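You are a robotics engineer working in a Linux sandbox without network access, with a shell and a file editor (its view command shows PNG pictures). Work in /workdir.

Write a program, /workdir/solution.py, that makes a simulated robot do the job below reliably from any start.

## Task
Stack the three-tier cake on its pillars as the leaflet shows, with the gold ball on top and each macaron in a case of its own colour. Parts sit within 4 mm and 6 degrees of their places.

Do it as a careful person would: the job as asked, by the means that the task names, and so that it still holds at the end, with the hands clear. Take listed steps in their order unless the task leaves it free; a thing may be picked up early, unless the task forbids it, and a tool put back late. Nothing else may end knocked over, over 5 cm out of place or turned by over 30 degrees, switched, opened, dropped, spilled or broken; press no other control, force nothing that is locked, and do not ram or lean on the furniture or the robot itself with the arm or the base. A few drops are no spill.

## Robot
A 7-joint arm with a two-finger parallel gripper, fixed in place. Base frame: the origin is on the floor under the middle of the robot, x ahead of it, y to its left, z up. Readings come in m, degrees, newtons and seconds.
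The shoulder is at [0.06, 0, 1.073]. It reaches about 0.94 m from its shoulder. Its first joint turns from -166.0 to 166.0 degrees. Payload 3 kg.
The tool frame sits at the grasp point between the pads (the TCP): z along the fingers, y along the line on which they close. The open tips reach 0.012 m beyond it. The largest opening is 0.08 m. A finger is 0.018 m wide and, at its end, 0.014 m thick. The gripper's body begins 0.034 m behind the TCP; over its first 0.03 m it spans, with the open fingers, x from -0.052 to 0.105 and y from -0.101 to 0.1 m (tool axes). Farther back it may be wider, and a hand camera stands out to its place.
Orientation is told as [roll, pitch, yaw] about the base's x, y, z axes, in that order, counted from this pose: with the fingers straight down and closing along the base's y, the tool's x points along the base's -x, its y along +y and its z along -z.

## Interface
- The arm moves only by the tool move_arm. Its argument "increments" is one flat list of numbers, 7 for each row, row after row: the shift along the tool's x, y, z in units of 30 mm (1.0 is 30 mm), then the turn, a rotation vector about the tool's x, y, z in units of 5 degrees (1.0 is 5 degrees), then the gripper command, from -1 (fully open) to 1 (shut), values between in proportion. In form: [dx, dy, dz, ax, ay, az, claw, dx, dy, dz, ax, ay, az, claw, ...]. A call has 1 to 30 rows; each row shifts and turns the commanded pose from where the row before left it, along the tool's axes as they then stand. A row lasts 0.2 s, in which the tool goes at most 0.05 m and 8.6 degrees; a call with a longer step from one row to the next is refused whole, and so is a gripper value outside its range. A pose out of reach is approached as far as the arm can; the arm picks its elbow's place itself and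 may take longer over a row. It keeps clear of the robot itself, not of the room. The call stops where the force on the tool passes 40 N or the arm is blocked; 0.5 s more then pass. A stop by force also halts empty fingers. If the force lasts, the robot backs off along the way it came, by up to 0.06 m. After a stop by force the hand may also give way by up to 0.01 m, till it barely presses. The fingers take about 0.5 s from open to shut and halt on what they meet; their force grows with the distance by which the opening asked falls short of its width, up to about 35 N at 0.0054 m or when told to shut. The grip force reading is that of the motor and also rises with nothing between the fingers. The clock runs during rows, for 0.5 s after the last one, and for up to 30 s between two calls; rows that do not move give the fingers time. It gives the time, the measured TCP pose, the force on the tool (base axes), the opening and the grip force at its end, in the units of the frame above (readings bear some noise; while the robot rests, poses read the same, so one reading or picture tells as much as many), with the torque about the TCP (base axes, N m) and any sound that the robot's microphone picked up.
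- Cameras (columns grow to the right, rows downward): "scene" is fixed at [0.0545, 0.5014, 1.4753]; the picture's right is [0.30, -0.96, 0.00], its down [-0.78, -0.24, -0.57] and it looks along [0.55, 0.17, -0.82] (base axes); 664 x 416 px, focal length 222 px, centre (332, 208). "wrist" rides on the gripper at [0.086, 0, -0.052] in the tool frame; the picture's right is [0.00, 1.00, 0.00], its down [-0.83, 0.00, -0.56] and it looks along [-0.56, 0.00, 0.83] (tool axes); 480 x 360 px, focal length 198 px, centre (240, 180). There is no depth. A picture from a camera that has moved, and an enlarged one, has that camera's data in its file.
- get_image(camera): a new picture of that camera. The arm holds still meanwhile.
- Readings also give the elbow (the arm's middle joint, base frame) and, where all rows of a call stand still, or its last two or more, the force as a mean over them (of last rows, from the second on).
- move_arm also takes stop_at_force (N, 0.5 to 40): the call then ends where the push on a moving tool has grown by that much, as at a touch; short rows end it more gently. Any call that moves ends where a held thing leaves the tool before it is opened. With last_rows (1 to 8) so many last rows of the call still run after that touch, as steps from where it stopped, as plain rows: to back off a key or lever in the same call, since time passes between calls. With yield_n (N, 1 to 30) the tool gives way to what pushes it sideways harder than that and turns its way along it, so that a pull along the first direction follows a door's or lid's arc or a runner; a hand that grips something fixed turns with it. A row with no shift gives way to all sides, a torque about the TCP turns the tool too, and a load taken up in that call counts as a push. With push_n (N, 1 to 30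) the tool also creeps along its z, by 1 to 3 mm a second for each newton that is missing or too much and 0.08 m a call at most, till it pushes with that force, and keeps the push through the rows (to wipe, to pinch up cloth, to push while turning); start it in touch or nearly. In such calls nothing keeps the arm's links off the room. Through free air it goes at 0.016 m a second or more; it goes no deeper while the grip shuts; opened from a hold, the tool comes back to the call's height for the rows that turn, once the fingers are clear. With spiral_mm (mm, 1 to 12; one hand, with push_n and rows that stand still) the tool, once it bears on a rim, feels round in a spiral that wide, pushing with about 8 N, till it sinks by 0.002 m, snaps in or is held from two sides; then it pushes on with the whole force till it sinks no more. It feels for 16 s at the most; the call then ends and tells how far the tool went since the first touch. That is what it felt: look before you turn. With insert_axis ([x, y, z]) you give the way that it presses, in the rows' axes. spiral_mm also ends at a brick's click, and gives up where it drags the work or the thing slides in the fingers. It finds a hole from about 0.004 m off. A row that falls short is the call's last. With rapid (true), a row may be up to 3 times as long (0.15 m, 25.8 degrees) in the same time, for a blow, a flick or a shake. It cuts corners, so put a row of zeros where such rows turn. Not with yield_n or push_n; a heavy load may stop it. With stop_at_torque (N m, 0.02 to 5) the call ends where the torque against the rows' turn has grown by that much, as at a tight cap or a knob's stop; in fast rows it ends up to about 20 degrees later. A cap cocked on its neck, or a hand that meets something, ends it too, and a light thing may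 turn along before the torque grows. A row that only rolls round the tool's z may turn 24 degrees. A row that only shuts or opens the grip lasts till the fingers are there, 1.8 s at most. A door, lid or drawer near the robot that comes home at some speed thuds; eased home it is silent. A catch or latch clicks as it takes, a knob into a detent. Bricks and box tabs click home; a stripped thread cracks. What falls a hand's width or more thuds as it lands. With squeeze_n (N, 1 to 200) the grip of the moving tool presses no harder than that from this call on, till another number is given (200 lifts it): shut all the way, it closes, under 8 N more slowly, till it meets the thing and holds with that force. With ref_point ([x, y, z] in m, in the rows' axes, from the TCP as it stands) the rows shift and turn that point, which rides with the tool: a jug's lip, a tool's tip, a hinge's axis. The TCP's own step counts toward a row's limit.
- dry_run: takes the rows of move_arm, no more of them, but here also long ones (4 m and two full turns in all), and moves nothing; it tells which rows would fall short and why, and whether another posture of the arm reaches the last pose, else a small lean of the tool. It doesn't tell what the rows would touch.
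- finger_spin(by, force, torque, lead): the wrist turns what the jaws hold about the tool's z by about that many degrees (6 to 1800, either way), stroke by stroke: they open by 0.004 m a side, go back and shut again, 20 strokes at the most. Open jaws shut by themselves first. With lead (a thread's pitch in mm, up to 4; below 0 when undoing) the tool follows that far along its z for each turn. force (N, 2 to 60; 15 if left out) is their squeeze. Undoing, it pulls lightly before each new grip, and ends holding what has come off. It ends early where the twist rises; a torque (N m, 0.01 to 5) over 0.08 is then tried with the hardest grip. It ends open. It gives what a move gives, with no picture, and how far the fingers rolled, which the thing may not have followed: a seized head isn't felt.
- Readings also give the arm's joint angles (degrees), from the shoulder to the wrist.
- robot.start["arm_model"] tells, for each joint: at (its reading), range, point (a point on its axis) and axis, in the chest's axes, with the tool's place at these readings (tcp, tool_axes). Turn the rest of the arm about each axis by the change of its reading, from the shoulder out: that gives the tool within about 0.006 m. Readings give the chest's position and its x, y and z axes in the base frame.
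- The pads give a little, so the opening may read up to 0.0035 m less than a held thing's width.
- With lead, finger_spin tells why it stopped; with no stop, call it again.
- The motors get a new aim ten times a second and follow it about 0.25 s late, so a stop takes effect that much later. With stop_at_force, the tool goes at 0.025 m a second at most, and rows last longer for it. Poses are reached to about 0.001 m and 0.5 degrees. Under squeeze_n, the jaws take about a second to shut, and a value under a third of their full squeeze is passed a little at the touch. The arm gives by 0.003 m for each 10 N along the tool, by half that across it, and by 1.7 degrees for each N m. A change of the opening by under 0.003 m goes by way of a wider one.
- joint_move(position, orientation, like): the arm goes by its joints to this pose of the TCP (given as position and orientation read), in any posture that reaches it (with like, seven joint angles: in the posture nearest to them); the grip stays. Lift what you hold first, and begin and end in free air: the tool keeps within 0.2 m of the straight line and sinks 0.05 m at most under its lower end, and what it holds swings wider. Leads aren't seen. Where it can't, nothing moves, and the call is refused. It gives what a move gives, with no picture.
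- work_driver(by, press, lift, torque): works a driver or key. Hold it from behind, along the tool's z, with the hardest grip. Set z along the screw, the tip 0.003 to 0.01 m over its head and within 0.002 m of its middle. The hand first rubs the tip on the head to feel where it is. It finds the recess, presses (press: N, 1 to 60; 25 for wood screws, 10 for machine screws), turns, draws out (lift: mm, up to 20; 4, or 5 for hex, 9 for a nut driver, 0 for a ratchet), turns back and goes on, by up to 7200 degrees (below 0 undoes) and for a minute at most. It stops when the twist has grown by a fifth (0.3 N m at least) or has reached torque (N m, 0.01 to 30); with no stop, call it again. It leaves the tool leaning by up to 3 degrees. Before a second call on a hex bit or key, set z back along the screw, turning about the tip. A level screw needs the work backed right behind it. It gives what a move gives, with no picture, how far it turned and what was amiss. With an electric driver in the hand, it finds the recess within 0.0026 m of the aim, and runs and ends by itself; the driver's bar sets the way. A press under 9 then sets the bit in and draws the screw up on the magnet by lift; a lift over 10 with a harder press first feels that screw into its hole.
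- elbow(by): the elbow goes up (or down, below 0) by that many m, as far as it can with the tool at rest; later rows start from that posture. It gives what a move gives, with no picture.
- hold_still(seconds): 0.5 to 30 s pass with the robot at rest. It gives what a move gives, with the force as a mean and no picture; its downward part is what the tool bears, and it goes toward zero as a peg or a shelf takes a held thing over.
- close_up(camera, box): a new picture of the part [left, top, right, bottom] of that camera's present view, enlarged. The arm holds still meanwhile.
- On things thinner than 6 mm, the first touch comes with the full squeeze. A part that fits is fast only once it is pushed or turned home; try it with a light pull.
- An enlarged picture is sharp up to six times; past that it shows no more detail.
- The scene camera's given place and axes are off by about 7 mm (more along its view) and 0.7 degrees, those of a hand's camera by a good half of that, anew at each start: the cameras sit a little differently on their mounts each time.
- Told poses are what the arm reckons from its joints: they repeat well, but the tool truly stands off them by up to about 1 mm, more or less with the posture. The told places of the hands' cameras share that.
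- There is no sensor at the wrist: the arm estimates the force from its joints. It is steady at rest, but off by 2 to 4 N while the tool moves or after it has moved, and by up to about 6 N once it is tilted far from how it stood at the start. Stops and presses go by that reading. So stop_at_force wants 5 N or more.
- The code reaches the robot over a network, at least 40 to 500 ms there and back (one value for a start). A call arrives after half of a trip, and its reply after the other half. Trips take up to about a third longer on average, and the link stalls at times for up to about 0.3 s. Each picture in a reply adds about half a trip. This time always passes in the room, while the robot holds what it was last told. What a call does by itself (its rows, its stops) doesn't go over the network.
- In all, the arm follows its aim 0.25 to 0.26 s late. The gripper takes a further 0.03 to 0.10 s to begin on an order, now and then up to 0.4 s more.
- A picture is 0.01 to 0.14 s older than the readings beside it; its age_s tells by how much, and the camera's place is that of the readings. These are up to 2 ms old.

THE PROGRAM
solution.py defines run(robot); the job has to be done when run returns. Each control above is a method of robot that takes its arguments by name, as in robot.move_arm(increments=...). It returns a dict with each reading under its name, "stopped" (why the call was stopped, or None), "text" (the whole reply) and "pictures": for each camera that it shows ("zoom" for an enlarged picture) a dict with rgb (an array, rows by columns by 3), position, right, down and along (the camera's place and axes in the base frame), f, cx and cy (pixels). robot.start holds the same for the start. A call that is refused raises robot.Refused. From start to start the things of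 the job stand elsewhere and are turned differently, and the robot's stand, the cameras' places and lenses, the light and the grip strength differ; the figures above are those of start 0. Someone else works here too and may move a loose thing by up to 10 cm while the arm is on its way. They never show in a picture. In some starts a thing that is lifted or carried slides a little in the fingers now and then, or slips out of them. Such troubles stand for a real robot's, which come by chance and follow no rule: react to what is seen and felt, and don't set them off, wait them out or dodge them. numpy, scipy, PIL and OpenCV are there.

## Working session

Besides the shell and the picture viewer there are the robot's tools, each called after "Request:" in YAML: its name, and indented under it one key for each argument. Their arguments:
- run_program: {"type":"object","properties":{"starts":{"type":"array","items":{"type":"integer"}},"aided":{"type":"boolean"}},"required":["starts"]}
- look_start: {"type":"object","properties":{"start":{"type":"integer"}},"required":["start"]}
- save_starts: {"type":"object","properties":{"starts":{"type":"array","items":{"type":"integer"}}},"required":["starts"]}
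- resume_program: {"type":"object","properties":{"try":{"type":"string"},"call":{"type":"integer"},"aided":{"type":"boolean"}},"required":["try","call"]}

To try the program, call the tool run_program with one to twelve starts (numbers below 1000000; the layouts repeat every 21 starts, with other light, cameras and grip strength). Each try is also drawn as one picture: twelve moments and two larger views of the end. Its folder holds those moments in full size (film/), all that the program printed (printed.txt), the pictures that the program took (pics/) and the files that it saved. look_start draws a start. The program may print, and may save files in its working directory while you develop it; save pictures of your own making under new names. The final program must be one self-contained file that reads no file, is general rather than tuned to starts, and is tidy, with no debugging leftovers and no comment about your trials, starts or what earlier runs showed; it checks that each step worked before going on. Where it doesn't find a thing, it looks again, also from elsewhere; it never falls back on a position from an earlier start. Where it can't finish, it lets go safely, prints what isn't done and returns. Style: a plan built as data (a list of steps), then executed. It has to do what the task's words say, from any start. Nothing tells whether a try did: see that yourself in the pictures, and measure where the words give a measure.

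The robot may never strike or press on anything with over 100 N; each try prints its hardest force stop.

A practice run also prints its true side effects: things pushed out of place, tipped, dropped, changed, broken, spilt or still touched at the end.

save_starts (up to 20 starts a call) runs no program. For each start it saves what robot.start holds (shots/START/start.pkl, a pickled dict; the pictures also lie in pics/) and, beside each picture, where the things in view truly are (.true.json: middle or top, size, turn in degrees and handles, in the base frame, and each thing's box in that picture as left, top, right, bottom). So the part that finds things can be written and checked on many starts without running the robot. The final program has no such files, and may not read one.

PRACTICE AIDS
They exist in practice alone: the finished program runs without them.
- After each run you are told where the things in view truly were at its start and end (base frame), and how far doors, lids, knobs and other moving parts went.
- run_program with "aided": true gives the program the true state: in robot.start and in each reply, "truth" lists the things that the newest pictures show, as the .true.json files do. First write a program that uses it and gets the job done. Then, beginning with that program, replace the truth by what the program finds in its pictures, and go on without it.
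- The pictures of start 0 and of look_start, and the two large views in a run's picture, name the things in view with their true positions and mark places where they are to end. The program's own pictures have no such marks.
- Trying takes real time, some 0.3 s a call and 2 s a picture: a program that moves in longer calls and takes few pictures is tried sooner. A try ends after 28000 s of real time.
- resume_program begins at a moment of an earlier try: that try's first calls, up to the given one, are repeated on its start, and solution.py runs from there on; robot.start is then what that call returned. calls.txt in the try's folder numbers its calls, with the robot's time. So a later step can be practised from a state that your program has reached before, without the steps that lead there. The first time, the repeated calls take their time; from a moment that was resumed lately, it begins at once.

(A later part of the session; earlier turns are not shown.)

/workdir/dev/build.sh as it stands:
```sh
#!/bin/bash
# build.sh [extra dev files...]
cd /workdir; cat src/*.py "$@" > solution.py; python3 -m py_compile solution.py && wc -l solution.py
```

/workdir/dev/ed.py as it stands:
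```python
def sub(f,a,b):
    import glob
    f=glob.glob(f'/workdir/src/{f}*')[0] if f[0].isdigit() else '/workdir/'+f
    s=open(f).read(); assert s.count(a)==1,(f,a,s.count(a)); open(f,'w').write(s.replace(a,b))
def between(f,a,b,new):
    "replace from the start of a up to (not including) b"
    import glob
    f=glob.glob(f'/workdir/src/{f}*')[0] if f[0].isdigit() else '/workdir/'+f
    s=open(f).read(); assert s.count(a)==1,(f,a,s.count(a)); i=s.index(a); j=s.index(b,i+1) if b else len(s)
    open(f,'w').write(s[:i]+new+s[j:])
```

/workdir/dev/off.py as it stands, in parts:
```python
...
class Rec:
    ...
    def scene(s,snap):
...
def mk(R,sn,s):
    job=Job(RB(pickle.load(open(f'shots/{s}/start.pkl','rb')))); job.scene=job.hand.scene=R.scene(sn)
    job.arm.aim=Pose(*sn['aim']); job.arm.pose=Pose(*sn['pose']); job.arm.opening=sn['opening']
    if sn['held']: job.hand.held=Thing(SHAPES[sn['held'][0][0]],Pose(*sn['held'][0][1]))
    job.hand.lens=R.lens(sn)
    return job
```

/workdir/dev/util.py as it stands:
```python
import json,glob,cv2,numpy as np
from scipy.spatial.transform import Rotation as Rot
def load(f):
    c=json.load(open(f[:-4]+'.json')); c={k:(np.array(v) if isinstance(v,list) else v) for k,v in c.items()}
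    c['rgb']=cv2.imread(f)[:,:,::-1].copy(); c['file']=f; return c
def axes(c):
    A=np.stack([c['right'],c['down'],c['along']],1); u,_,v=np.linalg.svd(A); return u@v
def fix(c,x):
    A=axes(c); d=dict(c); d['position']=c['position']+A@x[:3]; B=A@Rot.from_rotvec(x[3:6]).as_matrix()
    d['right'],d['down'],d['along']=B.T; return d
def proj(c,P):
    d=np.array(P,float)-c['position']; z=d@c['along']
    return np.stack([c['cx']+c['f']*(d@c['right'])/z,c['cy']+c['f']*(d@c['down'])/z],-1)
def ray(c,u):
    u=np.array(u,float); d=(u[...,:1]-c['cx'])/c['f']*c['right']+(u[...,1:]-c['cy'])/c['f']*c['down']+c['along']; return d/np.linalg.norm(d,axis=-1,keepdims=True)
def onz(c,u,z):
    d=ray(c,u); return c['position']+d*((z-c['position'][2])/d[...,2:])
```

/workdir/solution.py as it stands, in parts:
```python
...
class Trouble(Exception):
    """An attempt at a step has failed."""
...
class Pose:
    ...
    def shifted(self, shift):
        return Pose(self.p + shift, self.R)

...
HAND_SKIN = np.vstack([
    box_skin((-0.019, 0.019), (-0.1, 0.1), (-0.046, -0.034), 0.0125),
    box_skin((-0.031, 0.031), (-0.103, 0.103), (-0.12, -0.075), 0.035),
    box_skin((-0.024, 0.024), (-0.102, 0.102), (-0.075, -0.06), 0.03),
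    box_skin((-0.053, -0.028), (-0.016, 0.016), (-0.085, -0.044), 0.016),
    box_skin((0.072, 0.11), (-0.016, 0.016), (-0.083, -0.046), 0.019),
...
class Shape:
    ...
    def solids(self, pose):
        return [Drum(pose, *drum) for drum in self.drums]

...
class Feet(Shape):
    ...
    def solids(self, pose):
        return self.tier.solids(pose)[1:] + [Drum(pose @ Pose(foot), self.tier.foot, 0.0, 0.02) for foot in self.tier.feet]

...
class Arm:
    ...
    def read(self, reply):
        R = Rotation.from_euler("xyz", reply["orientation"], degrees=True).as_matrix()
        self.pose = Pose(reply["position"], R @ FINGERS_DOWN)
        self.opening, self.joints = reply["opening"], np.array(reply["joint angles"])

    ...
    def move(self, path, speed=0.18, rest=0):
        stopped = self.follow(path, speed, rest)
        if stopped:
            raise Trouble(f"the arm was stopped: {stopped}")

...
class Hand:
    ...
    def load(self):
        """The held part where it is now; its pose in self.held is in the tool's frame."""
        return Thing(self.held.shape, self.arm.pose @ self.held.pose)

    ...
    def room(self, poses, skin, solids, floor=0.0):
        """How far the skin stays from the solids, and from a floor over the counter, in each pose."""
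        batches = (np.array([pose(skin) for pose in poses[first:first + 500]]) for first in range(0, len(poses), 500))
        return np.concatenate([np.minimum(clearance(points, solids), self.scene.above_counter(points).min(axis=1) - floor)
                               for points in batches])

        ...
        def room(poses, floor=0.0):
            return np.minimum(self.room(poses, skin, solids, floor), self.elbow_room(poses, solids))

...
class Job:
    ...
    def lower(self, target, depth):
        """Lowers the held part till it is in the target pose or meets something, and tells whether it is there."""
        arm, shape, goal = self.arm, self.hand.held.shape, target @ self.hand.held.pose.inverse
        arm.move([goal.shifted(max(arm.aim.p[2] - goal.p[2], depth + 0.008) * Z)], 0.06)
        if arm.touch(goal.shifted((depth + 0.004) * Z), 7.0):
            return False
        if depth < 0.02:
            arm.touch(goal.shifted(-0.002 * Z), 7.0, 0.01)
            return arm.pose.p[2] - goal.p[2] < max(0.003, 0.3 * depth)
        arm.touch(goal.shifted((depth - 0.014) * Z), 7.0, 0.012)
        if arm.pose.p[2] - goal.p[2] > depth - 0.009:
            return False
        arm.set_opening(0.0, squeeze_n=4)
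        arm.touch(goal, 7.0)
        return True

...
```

```bash
cd /workdir; cat > /tmp/e.py <<'EOF'
exec(open('/workdir/dev/ed.py').read())
sub('70','''        arm.move([goal.shifted(max(arm.aim.p[2] - goal.p[2], depth + 0.008) * Z)], 0.06)
''','''        if self.hand.room([goal], HAND_SKIN, self.scene.solids())[0] < 0:
            raise Trouble("the hand has no room to lower it")
        arm.move([goal.shifted(max(arm.aim.p[2] - goal.p[2], depth + 0.008) * Z)], 0.06)
''')
EOF
python3 /tmp/e.py; dev/build.sh; diff /tmp/solution_035.py solution.py; cat > /tmp/t.py <<'EOF'
exec(open('/workdir/dev/off.py').read())
R=Rec('runs/030_start100'); n=0
class Passed(Exception): pass
def mv(*a,**k): raise Passed
for it in R.items:
    if it['name']=='lower':
        job=mk(R,it['before'],6); job.arm.move=mv; t=Pose(*it['args'][0][1])
        try: job.lower(t,it['args'][1])
        except Passed: n+=1
print(n,'passed')
try: job.lower(t.shifted(-.1*Z),.04)
except Trouble as e: print('fires:',e)
EOF
OMP_NUM_THREADS=1 python3 /tmp/t.py
```

```text
2392 solution.py
2096a2097,2098
>         if self.hand.room([goal], HAND_SKIN, self.scene.solids())[0] < 0:
>             raise Trouble("the hand has no room to lower it")
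17 passed
fires: the hand has no room to lower it
```

Request:
run_program:
  starts: [115,117,118,120,121,122,123,124,125,126,132,133]
  aided: false

```text
start 115: the program ran to its end; ended at 1410 s after 845 calls; force stops 0; side effects: none; picture: runs/036_start115/film.png
truly, at the start (base frame, m): middle tier middle [0.233, 0.712, 0.774], turned -46.0 degrees; top tier middle [0.114, 0.55, 0.77], turned -132.0 degrees; long pillar middle [0.718, 0.448, 0.801], turned 107.0 degrees; long pillar middle [0.731, 0.404, 0.801], turned 107.0 degrees; long pillar middle [0.745, 0.36, 0.801], turned 107.0 degrees; long pillar middle [0.758, 0.316, 0.801], turned 107.0 degrees; short pillar middle [0.666, 0.432, 0.792], turned 107.0 degrees; short pillar middle [0.68, 0.388, 0.792], turned 107.0 degrees; short pillar middle [0.693, 0.344, 0.792], turned 107.0 degrees; short pillar middle [0.707, 0.3, 0.792], turned 107.0 degrees; chocolate ball middle [0.841, 0.205, 0.751], turned 61.0 degrees; teal macaron middle [0.447, 0.148, 0.752], turned 142.0 degrees; yellow macaron middle [0.676, 0.021, 0.752], turned -132.0 degrees; pink macaron middle [0.743, 0.124, 0.752], turned -58.0 degrees; teal macaron middle [0.575, 0.281, 0.756], turned -143.0 degrees; yellow macaron middle [0.611, 0.133, 0.757], turned 30.0 degrees
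truly, at the end (base frame, m): middle tier middle [0.397, 0.439, 0.88], turned 45.0 degrees; top tier middle [0.397, 0.438, 0.972], turned 135.0 degrees; long pillar middle [0.396, 0.391, 0.807], turned 30.0 degrees; chocolate ball middle [0.764, 0.044, 0.772], turned -32.0 degrees; teal macaron middle [0.314, 0.521, 0.764], turned -113.0 degrees; yellow macaron middle [0.51, 0.468, 0.764], turned -176.0 degrees; pink macaron middle [0.427, 0.552, 0.764], turned -72.0 degrees; teal macaron middle [0.479, 0.357, 0.764], turned -22.0 degrees; yellow macaron middle [0.283, 0.409, 0.764], turned 150.0 degrees; pink macaron middle [0.366, 0.325, 0.764], turned -72.0 degrees; macaron slate middle [0.561, 0.191, 0.742], turned -43.0 degrees
teal macaron into case 4: it is no longer where it was
gold ball into the top tier: it slipped from the fingers
gold ball into the top tier: the fingers have no room round it
gold ball into the top tier: the fingers have no room round it
gold ball into the top tier: the fingers have no room round it
gold ball into the top tier: the fingers have no room round it
gold ball into the top tier: the fingers have no room round it
gold ball into the top tier: the fingers have no room round it
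gold ball into the top tier: the fingers have no room round it
Not done: gold ball into the top tier

start 117: the program ran to its end; ended at 1235 s after 799 calls; force stops 1, the hardest at 40 N; side effects: none; picture: runs/036_start117/film.png
truly, at the start (base frame, m): middle tier middle [0.301, 0.608, 0.774], turned -61.0 degrees; top tier middle [0.192, 0.44, 0.77], turned -15.0 degrees; long pillar middle [0.767, 0.301, 0.801], turned 145.0 degrees; long pillar middle [0.805, 0.275, 0.801], turned 145.0 degrees; long pillar middle [0.842, 0.248, 0.801], turned 145.0 degrees; long pillar middle [0.88, 0.222, 0.801], turned 145.0 degrees; short pillar middle [0.736, 0.257, 0.792], turned 145.0 degrees; short pillar middle [0.773, 0.231, 0.792], turned 145.0 degrees; short pillar middle [0.811, 0.204, 0.792], turned 145.0 degrees; short pillar middle [0.849, 0.178, 0.792], turned 145.0 degrees; chocolate ball middle [0.694, -0.098, 0.751], turned -9.0 degrees; teal macaron middle [0.504, 0.047, 0.756], turned -133.0 degrees; yellow macaron middle [0.562, 0.007, 0.757], turned 168.0 degrees; pink macaron middle [0.624, -0.033, 0.757], turned 12.0 degrees; teal macaron middle [0.831, 0.036, 0.752], turned 81.0 degrees; yellow macaron middle [0.563, 0.088, 0.757], turned -175.0 degrees
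truly, at the end (base frame, m): middle tier middle [0.467, 0.297, 0.88], turned -135.0 degrees; top tier middle [0.466, 0.297, 0.972], turned 136.0 degrees; long pillar middle [0.467, 0.25, 0.807], turned 46.0 degrees; long pillar middle [0.42, 0.297, 0.807], turned 121.0 degrees; short pillar middle [0.467, 0.263, 0.912], turned -122.0 degrees; short pillar middle [0.433, 0.297, 0.912], turned 126.0 degrees; chocolate ball middle [0.466, 0.297, 0.998], turned -84.0 degrees; teal macaron middle [0.384, 0.38, 0.764], turned 13.0 degrees; yellow macaron middle [0.58, 0.328, 0.764], turned -176.0 degrees; pink macaron middle [0.497, 0.411, 0.764], turned 42.0 degrees; teal macaron middle [0.55, 0.214, 0.764], turned 135.0 degrees; yellow macaron middle [0.353, 0.267, 0.764], turned -25.0 degrees; pink macaron middle [0.436, 0.183, 0.764], turned -35.0 degrees; macaron slate middle [0.635, 0.04, 0.742], turned -34.0 degrees; bottom tier middle [0.467, 0.297, 0.776], turned -45.0 degrees
teal macaron into case 6: it slipped from the fingers
top tier onto the short pillars: the arm was stopped: stopped in row 10: the arm was blocked; the commanded pose is now the measured one
top tier onto the short pillars: the arm was stopped: stopped in row 3: the force on the tool passed its limit at 40 N (the readings are from after the stop); the commanded pose is now the measured one
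top tier onto the short pillars: the arm was stopped: stopped in row 11: the arm was blocked; the commanded pose is now the measured one
The cake is stacked.

start 118: the program ran to its end; ended at 1081 s after 763 calls; force stops 0; side effects: none; picture: runs/036_start118/film.png
truly, at the start (base frame, m): middle tier middle [0.131, 0.709, 0.774], turned 144.0 degrees; top tier middle [0.012, 0.563, 0.77], turned -148.0 degrees; long pillar middle [0.536, 0.363, 0.801], turned 134.0 degrees; long pillar middle [0.568, 0.33, 0.801], turned 134.0 degrees; long pillar middle [0.6, 0.297, 0.801], turned 134.0 degrees; long pillar middle [0.632, 0.264, 0.801], turned 134.0 degrees; short pillar middle [0.497, 0.326, 0.792], turned 134.0 degrees; short pillar middle [0.529, 0.293, 0.792], turned 134.0 degrees; short pillar middle [0.561, 0.26, 0.792], turned 134.0 degrees; short pillar middle [0.593, 0.226, 0.792], turned 134.0 degrees; chocolate ball middle [0.609, 0.375, 0.751], turned -123.0 degrees; teal macaron middle [0.708, 0.106, 0.752], turned 31.0 degrees; yellow macaron middle [0.507, -0.003, 0.752], turned 169.0 degrees; pink macaron middle [0.623, 0.095, 0.752], turned -158.0 degrees; teal macaron middle [0.568, 0.045, 0.752], turned -154.0 degrees; yellow macaron middle [0.758, 0.388, 0.752], turned -113.0 degrees
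truly, at the end (base frame, m): middle tier middle [0.326, 0.438, 0.88], turned -135.0 degrees; top tier middle [0.325, 0.438, 0.972], turned 134.0 degrees; short pillar middle [0.292, 0.438, 0.912], turned 106.0 degrees; chocolate ball middle [0.326, 0.438, 0.998], turned -54.0 degrees; teal macaron middle [0.408, 0.356, 0.764], turned -124.0 degrees; yellow macaron middle [0.212, 0.409, 0.764], turned -11.0 degrees; pink macaron middle [0.356, 0.553, 0.764], turned -143.0 degrees; teal macaron middle [0.243, 0.522, 0.764], turned -18.0 degrees; yellow macaron middle [0.438, 0.469, 0.764], turned 112.0 degrees; pink macaron middle [0.295, 0.325, 0.764], turned 150.0 degrees; macaron slate middle [0.476, 0.181, 0.742], turned -48.0 degrees
teal macaron into case 4: it is no longer where it was
The cake is stacked.

start 120: the program ran to its end; ended at 1020 s after 718 calls; force stops 0; side effects: none; picture: runs/036_start120/film.png
truly, at the start (base frame, m): middle tier middle [0.202, 0.69, 0.774], turned 64.0 degrees; top tier middle [0.025, 0.558, 0.77], turned 94.0 degrees; long pillar middle [0.573, 0.342, 0.801], turned 134.0 degrees; long pillar middle [0.605, 0.309, 0.801], turned 134.0 degrees; long pillar middle [0.637, 0.276, 0.801], turned 134.0 degrees; long pillar middle [0.669, 0.243, 0.801], turned 134.0 degrees; short pillar middle [0.534, 0.305, 0.792], turned 134.0 degrees; short pillar middle [0.566, 0.272, 0.792], turned 134.0 degrees; short pillar middle [0.598, 0.238, 0.792], turned 134.0 degrees; short pillar middle [0.63, 0.205, 0.792], turned 134.0 degrees; chocolate ball middle [0.618, 0.096, 0.753], turned 179.0 degrees; teal macaron middle [0.766, 0.091, 0.752], turned -93.0 degrees; yellow macaron middle [0.436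, 0.076, 0.752], turned 132.0 degrees; pink macaron middle [0.734, 0.287, 0.752], turned -112.0 degrees; teal macaron middle [0.494, 0.112, 0.757], turned 144.0 degrees; yellow macaron middle [0.637, 0.388, 0.752], turned 17.0 degrees
truly, at the end (base frame, m): middle tier middle [0.361, 0.403, 0.88], turned -45.0 degrees; top tier middle [0.361, 0.403, 0.972], turned -134.0 degrees; long pillar middle [0.361, 0.356, 0.807], turned 59.0 degrees; short pillar middle [0.328, 0.404, 0.912], turned 168.0 degrees; chocolate ball middle [0.361, 0.403, 0.998], turned -53.0 degrees; teal macaron middle [0.443, 0.32, 0.764], turned 56.0 degrees; yellow macaron middle [0.246, 0.373, 0.764], turned -79.0 degrees; pink macaron middle [0.391, 0.517, 0.764], turned -113.0 degrees; teal macaron middle [0.277, 0.486, 0.764], turned -98.0 degrees; yellow macaron middle [0.473, 0.433, 0.764], turned 32.0 degrees; pink macaron middle [0.331, 0.29, 0.764], turned 100.0 degrees; macaron slate middle [0.52, 0.138, 0.742], turned -45.0 degrees
The cake is stacked.

start 121: the program ran to its end; ended at 1111 s after 722 calls; force stops 0; side effects: none; picture: runs/036_start121/film.png
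truly, at the start (base frame, m): middle tier middle [0.277, 0.648, 0.774], turned 137.0 degrees; top tier middle [0.192, 0.465, 0.77], turned -97.0 degrees; long pillar middle [0.67, 0.277, 0.801], turned 138.0 degrees; long pillar middle [0.704, 0.246, 0.801], turned 138.0 degrees; long pillar middle [0.739, 0.216, 0.801], turned 138.0 degrees; long pillar middle [0.773, 0.185, 0.801], turned 138.0 degrees; short pillar middle [0.634, 0.236, 0.792], turned 138.0 degrees; short pillar middle [0.668, 0.206, 0.792], turned 138.0 degrees; short pillar middle [0.703, 0.175, 0.792], turned 138.0 degrees; short pillar middle [0.737, 0.145, 0.792], turned 138.0 degrees; chocolate ball middle [0.718, -0.054, 0.751], turned -95.0 degrees; teal macaron middle [0.661, 0.412, 0.752], turned 125.0 degrees; yellow macaron middle [0.598, 0.179, 0.754], turned -102.0 degrees; pink macaron middle [0.818, 0.002, 0.752], turned -28.0 degrees; teal macaron middle [0.508, 0.005, 0.752], turned -144.0 degrees; yellow macaron middle [0.636, 0.064, 0.757], turned -54.0 degrees
truly, at the end (base frame, m): middle tier middle [0.432, 0.333, 0.88], turned 45.0 degrees; top tier middle [0.431, 0.332, 0.972], turned 45.0 degrees; long pillar middle [0.432, 0.285, 0.807], turned 179.0 degrees; long pillar middle [0.385, 0.332, 0.807], turned 135.0 degrees; short pillar middle [0.466, 0.333, 0.912], turned 153.0 degrees; short pillar middle [0.432, 0.299, 0.912], turned 94.0 degrees; short pillar middle [0.398, 0.332, 0.912], turned -134.0 degrees; chocolate ball middle [0.432, 0.333, 0.998], turned -54.0 degrees; teal macaron middle [0.513, 0.249, 0.764], turned 139.0 degrees; yellow macaron middle [0.544, 0.362, 0.764], turned 16.0 degrees; pink macaron middle [0.402, 0.219, 0.764], turned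 92.0 degrees; teal macaron middle [0.349, 0.415, 0.764], turned -38.0 degrees; yellow macaron middle [0.319, 0.303, 0.764], turned 62.0 degrees; pink macaron middle [0.461, 0.446, 0.764], turned -131.0 degrees; macaron slate middle [0.59, 0.067, 0.742], turned -45.0 degrees
The cake is stacked.

start 122: the program ran to its end; ended at 465 s after 262 calls; force stops 0; side effects: none; picture: runs/036_start122/film.png
truly, at the start (base frame, m): middle tier middle [0.205, 0.655, 0.774], turned 133.0 degrees; top tier middle [0.014, 0.584, 0.77], turned 115.0 degrees; long pillar middle [0.599, 0.375, 0.801], turned 134.0 degrees; long pillar middle [0.63, 0.342, 0.801], turned 134.0 degrees; long pillar middle [0.662, 0.308, 0.801], turned 134.0 degrees; long pillar middle [0.694, 0.275, 0.801], turned 134.0 degrees; short pillar middle [0.56, 0.337, 0.792], turned 134.0 degrees; short pillar middle [0.591, 0.304, 0.792], turned 134.0 degrees; short pillar middle [0.623, 0.271, 0.792], turned 134.0 degrees; short pillar middle [0.655, 0.238, 0.792], turned 134.0 degrees; chocolate ball middle [0.762, 0.244, 0.751], turned -52.0 degrees; teal macaron middle [0.536, 0.163, 0.757], turned 123.0 degrees; yellow macaron middle [0.695, 0.083, 0.752], turned -72.0 degrees; pink macaron middle [0.654, -0.001, 0.752], turned 140.0 degrees; teal macaron middle [0.702, 0.465, 0.752], turned 98.0 degrees; yellow macaron middle [0.581, -0.026, 0.752], turned 126.0 degrees
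truly, at the end (base frame, m): middle tier middle [0.205, 0.655, 0.774], turned 133.0 degrees; top tier middle [0.014, 0.584, 0.77], turned 115.0 degrees; long pillar middle [0.599, 0.375, 0.801], turned 134.0 degrees; long pillar middle [0.63, 0.342, 0.801], turned 134.0 degrees; long pillar middle [0.662, 0.308, 0.801], turned 134.0 degrees; long pillar middle [0.694, 0.275, 0.801], turned 134.0 degrees; short pillar middle [0.56, 0.337, 0.792], turned 134.0 degrees; short pillar middle [0.591, 0.304, 0.792], turned 134.0 degrees; short pillar middle [0.623, 0.271, 0.792], turned 134.0 degrees; short pillar middle [0.655, 0.238, 0.792], turned 134.0 degrees; chocolate ball middle [0.762, 0.244, 0.751], turned -52.0 degrees; teal macaron middle [0.278, 0.486, 0.764], turned -117.0 degrees; yellow macaron middle [0.695, 0.083, 0.752], turned -72.0 degrees; pink macaron middle [0.654, -0.001, 0.752], turned 140.0 degrees; teal macaron middle [0.825, 0.435, 0.752], turned 77.0 degrees; yellow macaron middle [0.247, 0.373, 0.764], turned -115.0 degrees
teal macaron into case 4: it slipped from the fingers
teal macaron into case 4: the fingers have no room round it
teal macaron into case 4: the fingers have no room round it
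teal macaron into case 4: the fingers have no room round it
teal macaron into case 4: the fingers have no room round it
teal macaron into case 4: the fingers have no room round it
teal macaron into case 4: the fingers have no room round it
teal macaron into case 4: the fingers have no room round it
Not done: teal macaron into case 4; yellow macaron into case 5; pink macaron into case 6; long pillar 1 into the bottom tier; long pillar 2 into the bottom tier; long pillar 3 into the bottom tier; long pillar 4 into the bottom tier; middle tier onto the long pillars; short pillar 1 into the middle tier; short pillar 2 into the middle tier; short pillar 3 into the middle tier; short pillar 4 into the middle tier; top tier onto the short pillars; gold ball into the top tier

start 123: the program ran to its end; ended at 1151 s after 753 calls; force stops 0; side effects: none; picture: runs/036_start123/film.png
truly, at the start (base frame, m): middle tier middle [0.175, 0.724, 0.774], turned 143.0 degrees; top tier middle [0.04, 0.61, 0.77], turned -127.0 degrees; long pillar middle [0.6, 0.379, 0.801], turned 137.0 degrees; long pillar middle [0.634, 0.348, 0.801], turned 137.0 degrees; long pillar middle [0.668, 0.317, 0.801], turned 137.0 degrees; long pillar middle [0.702, 0.286, 0.801], turned 137.0 degrees; short pillar middle [0.564, 0.339, 0.792], turned 137.0 degrees; short pillar middle [0.598, 0.308, 0.792], turned 137.0 degrees; short pillar middle [0.631, 0.277, 0.792], turned 137.0 degrees; short pillar middle [0.665, 0.246, 0.792], turned 137.0 degrees; chocolate ball middle [0.699, 0.518, 0.751], turned 174.0 degrees; teal macaron middle [0.778, 0.174, 0.752], turned 35.0 degrees; yellow macaron middle [0.322, 0.238, 0.752], turned -157.0 degrees; pink macaron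 middle [0.502, 0.107, 0.754], turned -166.0 degrees; teal macaron middle [0.537, 0.234, 0.757], turned 112.0 degrees; yellow macaron middle [0.419, 0.266, 0.756], turned 117.0 degrees
truly, at the end (base frame, m): middle tier middle [0.361, 0.474, 0.88], turned -135.0 degrees; top tier middle [0.362, 0.473, 0.972], turned 135.0 degrees; chocolate ball middle [0.362, 0.473, 0.998], turned -63.0 degrees; teal macaron middle [0.444, 0.391, 0.764], turned -175.0 degrees; yellow macaron middle [0.247, 0.443, 0.764], turned -22.0 degrees; pink macaron middle [0.33, 0.36, 0.764], turned 28.0 degrees; teal macaron middle [0.277, 0.556, 0.764], turned -158.0 degrees; yellow macaron middle [0.473, 0.504, 0.764], turned 162.0 degrees; pink macaron middle [0.391, 0.588, 0.764], turned -178.0 degrees; macaron slate middle [0.52, 0.209, 0.742], turned -45.0 degrees
The cake is stacked.

start 124: the program ran to its end; ended at 1343 s after 775 calls; force stops 0; side effects: none; picture: runs/036_start124/film.png
truly, at the start (base frame, m): middle tier middle [0.308, 0.644, 0.774], turned -129.0 degrees; top tier middle [0.185, 0.503, 0.77], turned 34.0 degrees; long pillar middle [0.693, 0.335, 0.801], turned 135.0 degrees; long pillar middle [0.725, 0.302, 0.801], turned 135.0 degrees; long pillar middle [0.757, 0.269, 0.801], turned 135.0 degrees; long pillar middle [0.79, 0.236, 0.801], turned 135.0 degrees; short pillar middle [0.654, 0.297, 0.792], turned 135.0 degrees; short pillar middle [0.687, 0.264, 0.792], turned 135.0 degrees; short pillar middle [0.719, 0.231, 0.792], turned 135.0 degrees; short pillar middle [0.751, 0.198, 0.792], turned 135.0 degrees; chocolate ball middle [0.586, 0.283, 0.751], turned 169.0 degrees; teal macaron middle [0.64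, 0.198, 0.755], turned -97.0 degrees; yellow macaron middle [0.455, 0.155, 0.754], turned -97.0 degrees; pink macaron middle [0.682, -0.036, 0.752], turned -130.0 degrees; teal macaron middle [0.544, 0.102, 0.757], turned -174.0 degrees; yellow macaron middle [0.739, 0.052, 0.752], turned 67.0 degrees
truly, at the end (base frame, m): middle tier middle [0.431, 0.403, 0.88], turned -45.0 degrees; top tier middle [0.431, 0.402, 0.972], turned -45.0 degrees; long pillar middle [0.431, 0.357, 0.807], turned 62.0 degrees; chocolate ball middle [0.43, 0.402, 0.998], turned -99.0 degrees; teal macaron middle [0.514, 0.322, 0.764], turned -11.0 degrees; yellow macaron middle [0.318, 0.372, 0.764], turned 36.0 degrees; pink macaron middle [0.401, 0.29, 0.764], turned 110.0 degrees; teal macaron middle [0.348, 0.486, 0.764], turned -54.0 degrees; yellow macaron middle [0.545, 0.433, 0.764], turned 8.0 degrees; pink macaron middle [0.461, 0.517, 0.764], turned -163.0 degrees; macaron slate middle [0.59, 0.138, 0.742], turned -45.0 degrees
The cake is stacked.

start 125: the program ran to its end; ended at 1166 s after 828 calls; force stops 0; side effects: none; picture: runs/036_start125/film.png
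truly, at the start (base frame, m): middle tier middle [0.251, 0.723, 0.774], turned -51.0 degrees; top tier middle [0.141, 0.563, 0.77], turned -33.0 degrees; long pillar middle [0.624, 0.379, 0.801], turned 138.0 degrees; long pillar middle [0.659, 0.348, 0.801], turned 138.0 degrees; long pillar middle [0.693, 0.318, 0.801], turned 138.0 degrees; long pillar middle [0.727, 0.287, 0.801], turned 138.0 degrees; short pillar middle [0.589, 0.339, 0.792], turned 138.0 degrees; short pillar middle [0.623, 0.308, 0.792], turned 138.0 degrees; short pillar middle [0.657, 0.277, 0.792], turned 138.0 degrees; short pillar middle [0.692, 0.247, 0.792], turned 138.0 degrees; chocolate ball middle [0.799, 0.247, 0.751], turned -27.0 degrees; teal macaron middle [0.537, 0.217, 0.757], turned -38.0 degrees; yellow macaron middle [0.702, 0.417, 0.752], turned -7.0 degrees; pink macaron middle [0.658, 0.003, 0.752], turned -50.0 degrees; teal macaron middle [0.763, 0.093, 0.752], turned 152.0 degrees; yellow macaron middle [0.54, 0.044, 0.752], turned 132.0 degrees
truly, at the end (base frame, m): middle tier middle [0.396, 0.438, 0.88], turned 45.0 degrees; top tier middle [0.395, 0.438, 0.972], turned -135.0 degrees; long pillar middle [0.396, 0.392, 0.807], turned 59.0 degrees; short pillar middle [0.362, 0.438, 0.912], turned -154.0 degrees; short pillar middle [0.43, 0.438, 0.912], turned 141.0 degrees; short pillar middle [0.395, 0.404, 0.912], turned 95.0 degrees; chocolate ball middle [0.395, 0.438, 0.998], turned 82.0 degrees; teal macaron middle [0.313, 0.521, 0.764], turned 67.0 degrees; yellow macaron middle [0.51, 0.469, 0.764], turned 160.0 degrees; pink macaron middle [0.366, 0.326, 0.764], turned 130.0 degrees; teal macaron middle [0.479, 0.355, 0.764], turned -57.0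 degrees; yellow macaron middle [0.283, 0.409, 0.764], turned -78.0 degrees; macaron slate middle [0.585, 0.173, 0.742], turned -40.0 degrees
The cake is stacked.

start 126: the program ran to its end; ended at 1110 s after 723 calls; force stops 0; side effects: none; picture: runs/036_start126/film.png
truly, at the start (base frame, m): middle tier middle [0.128, 0.736, 0.774], turned -84.0 degrees; top tier middle [0.028, 0.561, 0.77], turned -46.0 degrees; long pillar middle [0.562, 0.398, 0.801], turned 130.0 degrees; long pillar middle [0.592, 0.363, 0.801], turned 130.0 degrees; long pillar middle [0.621, 0.327, 0.801], turned 130.0 degrees; long pillar middle [0.65, 0.292, 0.801], turned 130.0 degrees; short pillar middle [0.521, 0.363, 0.792], turned 130.0 degrees; short pillar middle [0.55, 0.328, 0.792], turned 130.0 degrees; short pillar middle [0.58, 0.293, 0.792], turned 130.0 degrees; short pillar middle [0.609, 0.257, 0.792], turned 130.0 degrees; chocolate ball middle [0.614, 0.144, 0.754], turned -108.0 degrees; teal macaron middle [0.689, 0.448, 0.752], turned 0.0 degrees; yellow macaron middle [0.441, 0.227, 0.757], turned -146.0 degrees; pink macaron middle [0.554, -0.008, 0.752], turned -42.0 degrees; teal macaron middle [0.458, 0.058, 0.752], turned -159.0 degrees; yellow macaron middle [0.77, 0.293, 0.752], turned -140.0 degrees
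truly, at the end (base frame, m): middle tier middle [0.326, 0.438, 0.88], turned -45.0 degrees; top tier middle [0.325, 0.437, 0.972], turned -135.0 degrees; short pillar middle [0.326, 0.472, 0.912], turned 150.0 degrees; short pillar middle [0.292, 0.437, 0.912], turned -154.0 degrees; chocolate ball middle [0.326, 0.437, 0.998], turned -62.0 degrees; teal macaron middle [0.407, 0.355, 0.764], turned 69.0 degrees; yellow macaron middle [0.212, 0.409, 0.764], turned -10.0 degrees; pink macaron middle [0.295, 0.325, 0.764], turned 168.0 degrees; teal macaron middle [0.242, 0.521, 0.764], turned -38.0 degrees; yellow macaron middle [0.438, 0.468, 0.764], turned 41.0 degrees; pink macaron middle [0.356, 0.552, 0.764], turned 143.0 degrees; macaron slate middle [0.484, 0.173, 0.742], turned -45.0 degrees
The cake is stacked.

start 132: the program ran to its end; ended at 1151 s after 767 calls; force stops 0; side effects: none; picture: runs/036_start132/film.png
truly, at the start (base frame, m): middle tier middle [0.296, 0.633, 0.774], turned -43.0 degrees; top tier middle [0.106, 0.578, 0.77], turned 151.0 degrees; long pillar middle [0.683, 0.308, 0.801], turned 136.0 degrees; long pillar middle [0.716, 0.276, 0.801], turned 136.0 degrees; long pillar middle [0.75, 0.245, 0.801], turned 136.0 degrees; long pillar middle [0.783, 0.213, 0.801], turned 136.0 degrees; short pillar middle [0.646, 0.269, 0.792], turned 136.0 degrees; short pillar middle [0.679, 0.237, 0.792], turned 136.0 degrees; short pillar middle [0.712, 0.206, 0.792], turned 136.0 degrees; short pillar middle [0.745, 0.174, 0.792], turned 136.0 degrees; chocolate ball middle [0.825, 0.319, 0.751], turned -180.0 degrees; teal macaron middle [0.631, 0.075, 0.757], turned -139.0 degrees; yellow macaron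 middle [0.556, 0.267, 0.755], turned -131.0 degrees; pink macaron middle [0.726, 0.054, 0.752], turned -135.0 degrees; teal macaron middle [0.614, 0.001, 0.755], turned -175.0 degrees; yellow macaron middle [0.771, 0.399, 0.752], turned -65.0 degrees
truly, at the end (base frame, m): middle tier middle [0.431, 0.403, 0.88], turned 45.0 degrees; top tier middle [0.432, 0.403, 0.972], turned 45.0 degrees; long pillar middle [0.431, 0.356, 0.807], turned 59.0 degrees; short pillar middle [0.397, 0.403, 0.912], turned -140.0 degrees; chocolate ball middle [0.432, 0.403, 0.998], turned -77.0 degrees; teal macaron middle [0.514, 0.32, 0.764], turned 56.0 degrees; yellow macaron middle [0.318, 0.373, 0.764], turned 78.0 degrees; pink macaron middle [0.461, 0.517, 0.764], turned -150.0 degrees; teal macaron middle [0.348, 0.486, 0.764], turned -101.0 degrees; yellow macaron middle [0.545, 0.433, 0.764], turned 99.0 degrees; pink macaron middle [0.401, 0.289, 0.764], turned -5.0 degrees; macaron slate middle [0.59, 0.138, 0.742], turned -45.0 degrees
middle tier onto the long pillars: it is no longer where it was
The cake is stacked.

start 133: the program ran to its end; ended at 1253 s after 849 calls; force stops 0; side effects: none; picture: runs/036_start133/film.png
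truly, at the start (base frame, m): middle tier middle [0.273, 0.677, 0.774], turned 49.0 degrees; top tier middle [0.159, 0.53, 0.77], turned -18.0 degrees; long pillar middle [0.661, 0.36, 0.801], turned 138.0 degrees; long pillar middle [0.695, 0.329, 0.801], turned 138.0 degrees; long pillar middle [0.729, 0.298, 0.801], turned 138.0 degrees; long pillar middle [0.763, 0.268, 0.801], turned 138.0 degrees; short pillar middle [0.625, 0.321, 0.792], turned 138.0 degrees; short pillar middle [0.659, 0.29, 0.792], turned 138.0 degrees; short pillar middle [0.693, 0.259, 0.792], turned 138.0 degrees; short pillar middle [0.727, 0.228, 0.792], turned 138.0 degrees; chocolate ball middle [0.807, 0.439, 0.751], turned 26.0 degrees; teal macaron middle [0.549, 0.107, 0.757], turned 160.0 degrees; yellow macaron middle [0.562, 0.231, 0.757], turned 63.0 degrees; pink macaron middle [0.891, 0.217, 0.752], turned -168.0 degrees; teal macaron middle [0.622, 0.158, 0.757], turned -32.0 degrees; yellow macaron middle [0.76, 0.058, 0.752], turned -143.0 degrees
truly, at the end (base frame, m): middle tier middle [0.432, 0.403, 0.88], turned 135.0 degrees; top tier middle [0.432, 0.403, 0.972], turned -134.0 degrees; long pillar middle [0.385, 0.403, 0.807], turned 179.0 degrees; long pillar middle [0.431, 0.356, 0.807], turned 58.0 degrees; short pillar middle [0.432, 0.369, 0.912], turned -92.0 degrees; chocolate ball middle [0.432, 0.403, 0.998], turned -88.0 degrees; yellow macaron middle [0.318, 0.373, 0.764], turned -147.0 degrees; pink macaron middle [0.462, 0.515, 0.764], turned 72.0 degrees; teal macaron middle [0.515, 0.321, 0.764], turned -138.0 degrees; yellow macaron middle [0.545, 0.433, 0.764], turned -138.0 degrees; pink macaron middle [0.401, 0.29, 0.764], turned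 76.0 degrees; macaron slate middle [0.593, 0.146, 0.742], turned -34.0 degrees
teal macaron into case 4: the fingers didn't close on it
yellow macaron into case 5: it slipped from the fingers
The cake is stacked.
```

```bash
cd /workdir; cp solution.py /tmp/solution_036.py; cp -r src /tmp/src_036; python3 - <<'EOF'
import glob,os,cv2,numpy as np
def N(s): return sorted(glob.glob(f'runs/036_start{s}/pics/*.png'),key=lambda f:int(os.path.basename(f).split('_')[0]))
fs=N(115)[-4:]+N(122)[-4:]+N(117)[-24:-12]
ims=[]
for f in fs:
    im=cv2.imread(f); im=cv2.resize(im,(480,360)); cv2.putText(im,f[13:17]+' '+os.path.basename(f)[:-4],(5,20),0,.6,(0,0,255),2); ims.append(im)
cv2.imwrite('/tmp/m.png',np.vstack([np.hstack(ims[i:i+4]) for i in range(0,len(ims),4)]))
EOF
cat runs/036_start117/pics/000_scene.json; echo; sed -n 680,760p runs/036_start117/calls.txt | tr '\n' ';'; python3 - <<'EOF'
import json,glob,numpy as np,os
np.set_printoptions(precision=2,suppress=True)
for f in sorted(glob.glob('/workdir/runs/036_start117/pics/*.json'),key=lambda f:int(os.path.basename(f).split('_')[0]))[-26:-10]:
    j=json.load(open(f)); print(os.path.basename(f),np.array(j['position']),np.array(j['along']),np.array(j['right']))
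EOF
```

```text
{"position": [0.2219, 0.6461, 1.4735], "right": [-0.9065, -0.4223, 0.0], "down": [-0.3754, 0.8059, -0.4578], "along": [0.1933, -0.415, -0.8891], "f": 282.8, "cx": 332.0, "cy": 208.0, "age_s": 0.133}
680 1017.0 s move_arm;681 1017.1 s get_image;682 1021.5 s move_arm;683 1022.6 s move_arm;684 1024.1 s move_arm;685 1025.8 s move_arm;686 1027.8 s move_arm;687 1028.6 s dry_run;688 1032.9 s move_arm;689 1033.0 s close_up;690 1034.1 s dry_run;691 1040.9 s move_arm;692 1043.5 s move_arm;693 1044.7 s move_arm;694 1046.1 s move_arm;695 1047.8 s elbow;696 1048.3 s dry_run;697 1055.3 s move_arm;698 1057.6 s move_arm;699 1058.8 s elbow;700 1058.9 s close_up;701 1061.5 s move_arm;702 1063.5 s move_arm;703 1065.8 s move_arm;704 1067.7 s move_arm;705 1070.4 s move_arm;706 1071.8 s move_arm;707 1073.5 s move_arm;708 1074.8 s move_arm;709 1075.1 s dry_run;710 1079.4 s move_arm;711 1079.5 s get_image;712 1080.5 s close_up;713 1081.0 s dry_run;714 1084.2 s move_arm;715 1084.4 s close_up;716 1085.2 s dry_run;717 1087.4 s move_arm;718 1087.6 s close_up;719 1088.7 s dry_run;720 1093.1 s move_arm;721 1094.4 s move_arm;722 1094.6 s close_up;723 1095.7 s move_arm;724 1099.2 s move_arm;725 1100.5 s move_arm;726 1100.6 s get_image;727 1105.1 s move_arm;728 1106.1 s move_arm;729 1107.6 s move_arm;730 1109.3 s move_arm;731 1111.3 s move_arm;732 1112.0 s dry_run;733 1116.3 s move_arm;734 1116.5 s close_up;735 1117.5 s dry_run;736 1124.3 s move_arm;737 1127.0 s move_arm;738 1128.7 s move_arm;739 1130.4 s elbow;740 1130.7 s dry_run;741 1135.4 s move_arm;742 1135.6 s close_up;743 1136.1 s close_up;744 1138.8 s move_arm;745 1140.6 s move_arm;746 1143.9 s move_arm;747 1145.8 s move_arm;748 1148.5 s move_arm;749 1150.0 s move_arm;750 1151.6 s move_arm;751 1152.9 s move_arm;752 1153.0 s close_up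;753 1153.5 s dry_run;754 1157.3 s move_arm;755 1157.5 s close_up;756 1158.1 s dry_run;757 1162.3 s move_arm;758 1164.2 s joint_move;759 1164.4 s get_image;760 1165.7 s close_up;724_zoom.json [0.19 0.6  0.82] [-0.55 -0.83 -0.1 ] [ 0.83 -0.55 -0.  ]
727_zoom.json [0.1  0.63 0.82] [-0.05 -0.99 -0.1 ] [ 1.   -0.05 -0.  ]
731_zoom.json [-0.07  0.49  0.82] [ 0.94 -0.35 -0.01] [ 0.01 -0.    1.  ]
735_wrist.json [-0.07  0.48  0.77] [ 0.94 -0.34 -0.01] [ 0.01 -0.    1.  ]
744_zoom.json [0.07 0.56 0.86] [ 0.94 -0.34 -0.01] [ 0.01 -0.    1.  ]
755_zoom.json [-0.05  0.49  0.8 ] [ 0.94 -0.35 -0.01] [0.02 0.   1.  ]
766_wrist.json [0.15 0.47 0.98] [-0.4 -0.2 -0.9] [ 0.45 -0.89 -0.  ]
767_zoom.json [0.15 0.47 0.98] [-0.4 -0.2 -0.9] [ 0.45 -0.89 -0.  ]
771_zoom.json [0.19 0.6  0.82] [-0.55 -0.83 -0.1 ] [ 0.84 -0.55 -0.  ]
774_zoom.json [0.09 0.63 0.82] [-0.05 -0.99 -0.1 ] [ 1.   -0.05  0.  ]
778_zoom.json [-0.08  0.48  0.82] [ 0.94 -0.34 -0.  ] [ 0. -0.  1.]
782_wrist.json [-0.08  0.48  0.76] [ 0.94 -0.34 -0.  ] [-0. -0.  1.]
790_zoom.json [0.07 0.56 0.86] [ 0.94 -0.34 -0.  ] [-0.   -0.01  1.  ]
798_zoom.json [0.55 0.18 1.  ] [-0.66  0.76 -0.  ] [0.02 0.01 1.  ]
799_zoom.json [0.55 0.18 1.  ] [-0.66  0.76 -0.  ] [0.02 0.01 1.  ]
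809_zoom.json [0.55 0.17 1.03] [-0.41  0.91  0.01] [ 0.03 -0.    1.  ]
```

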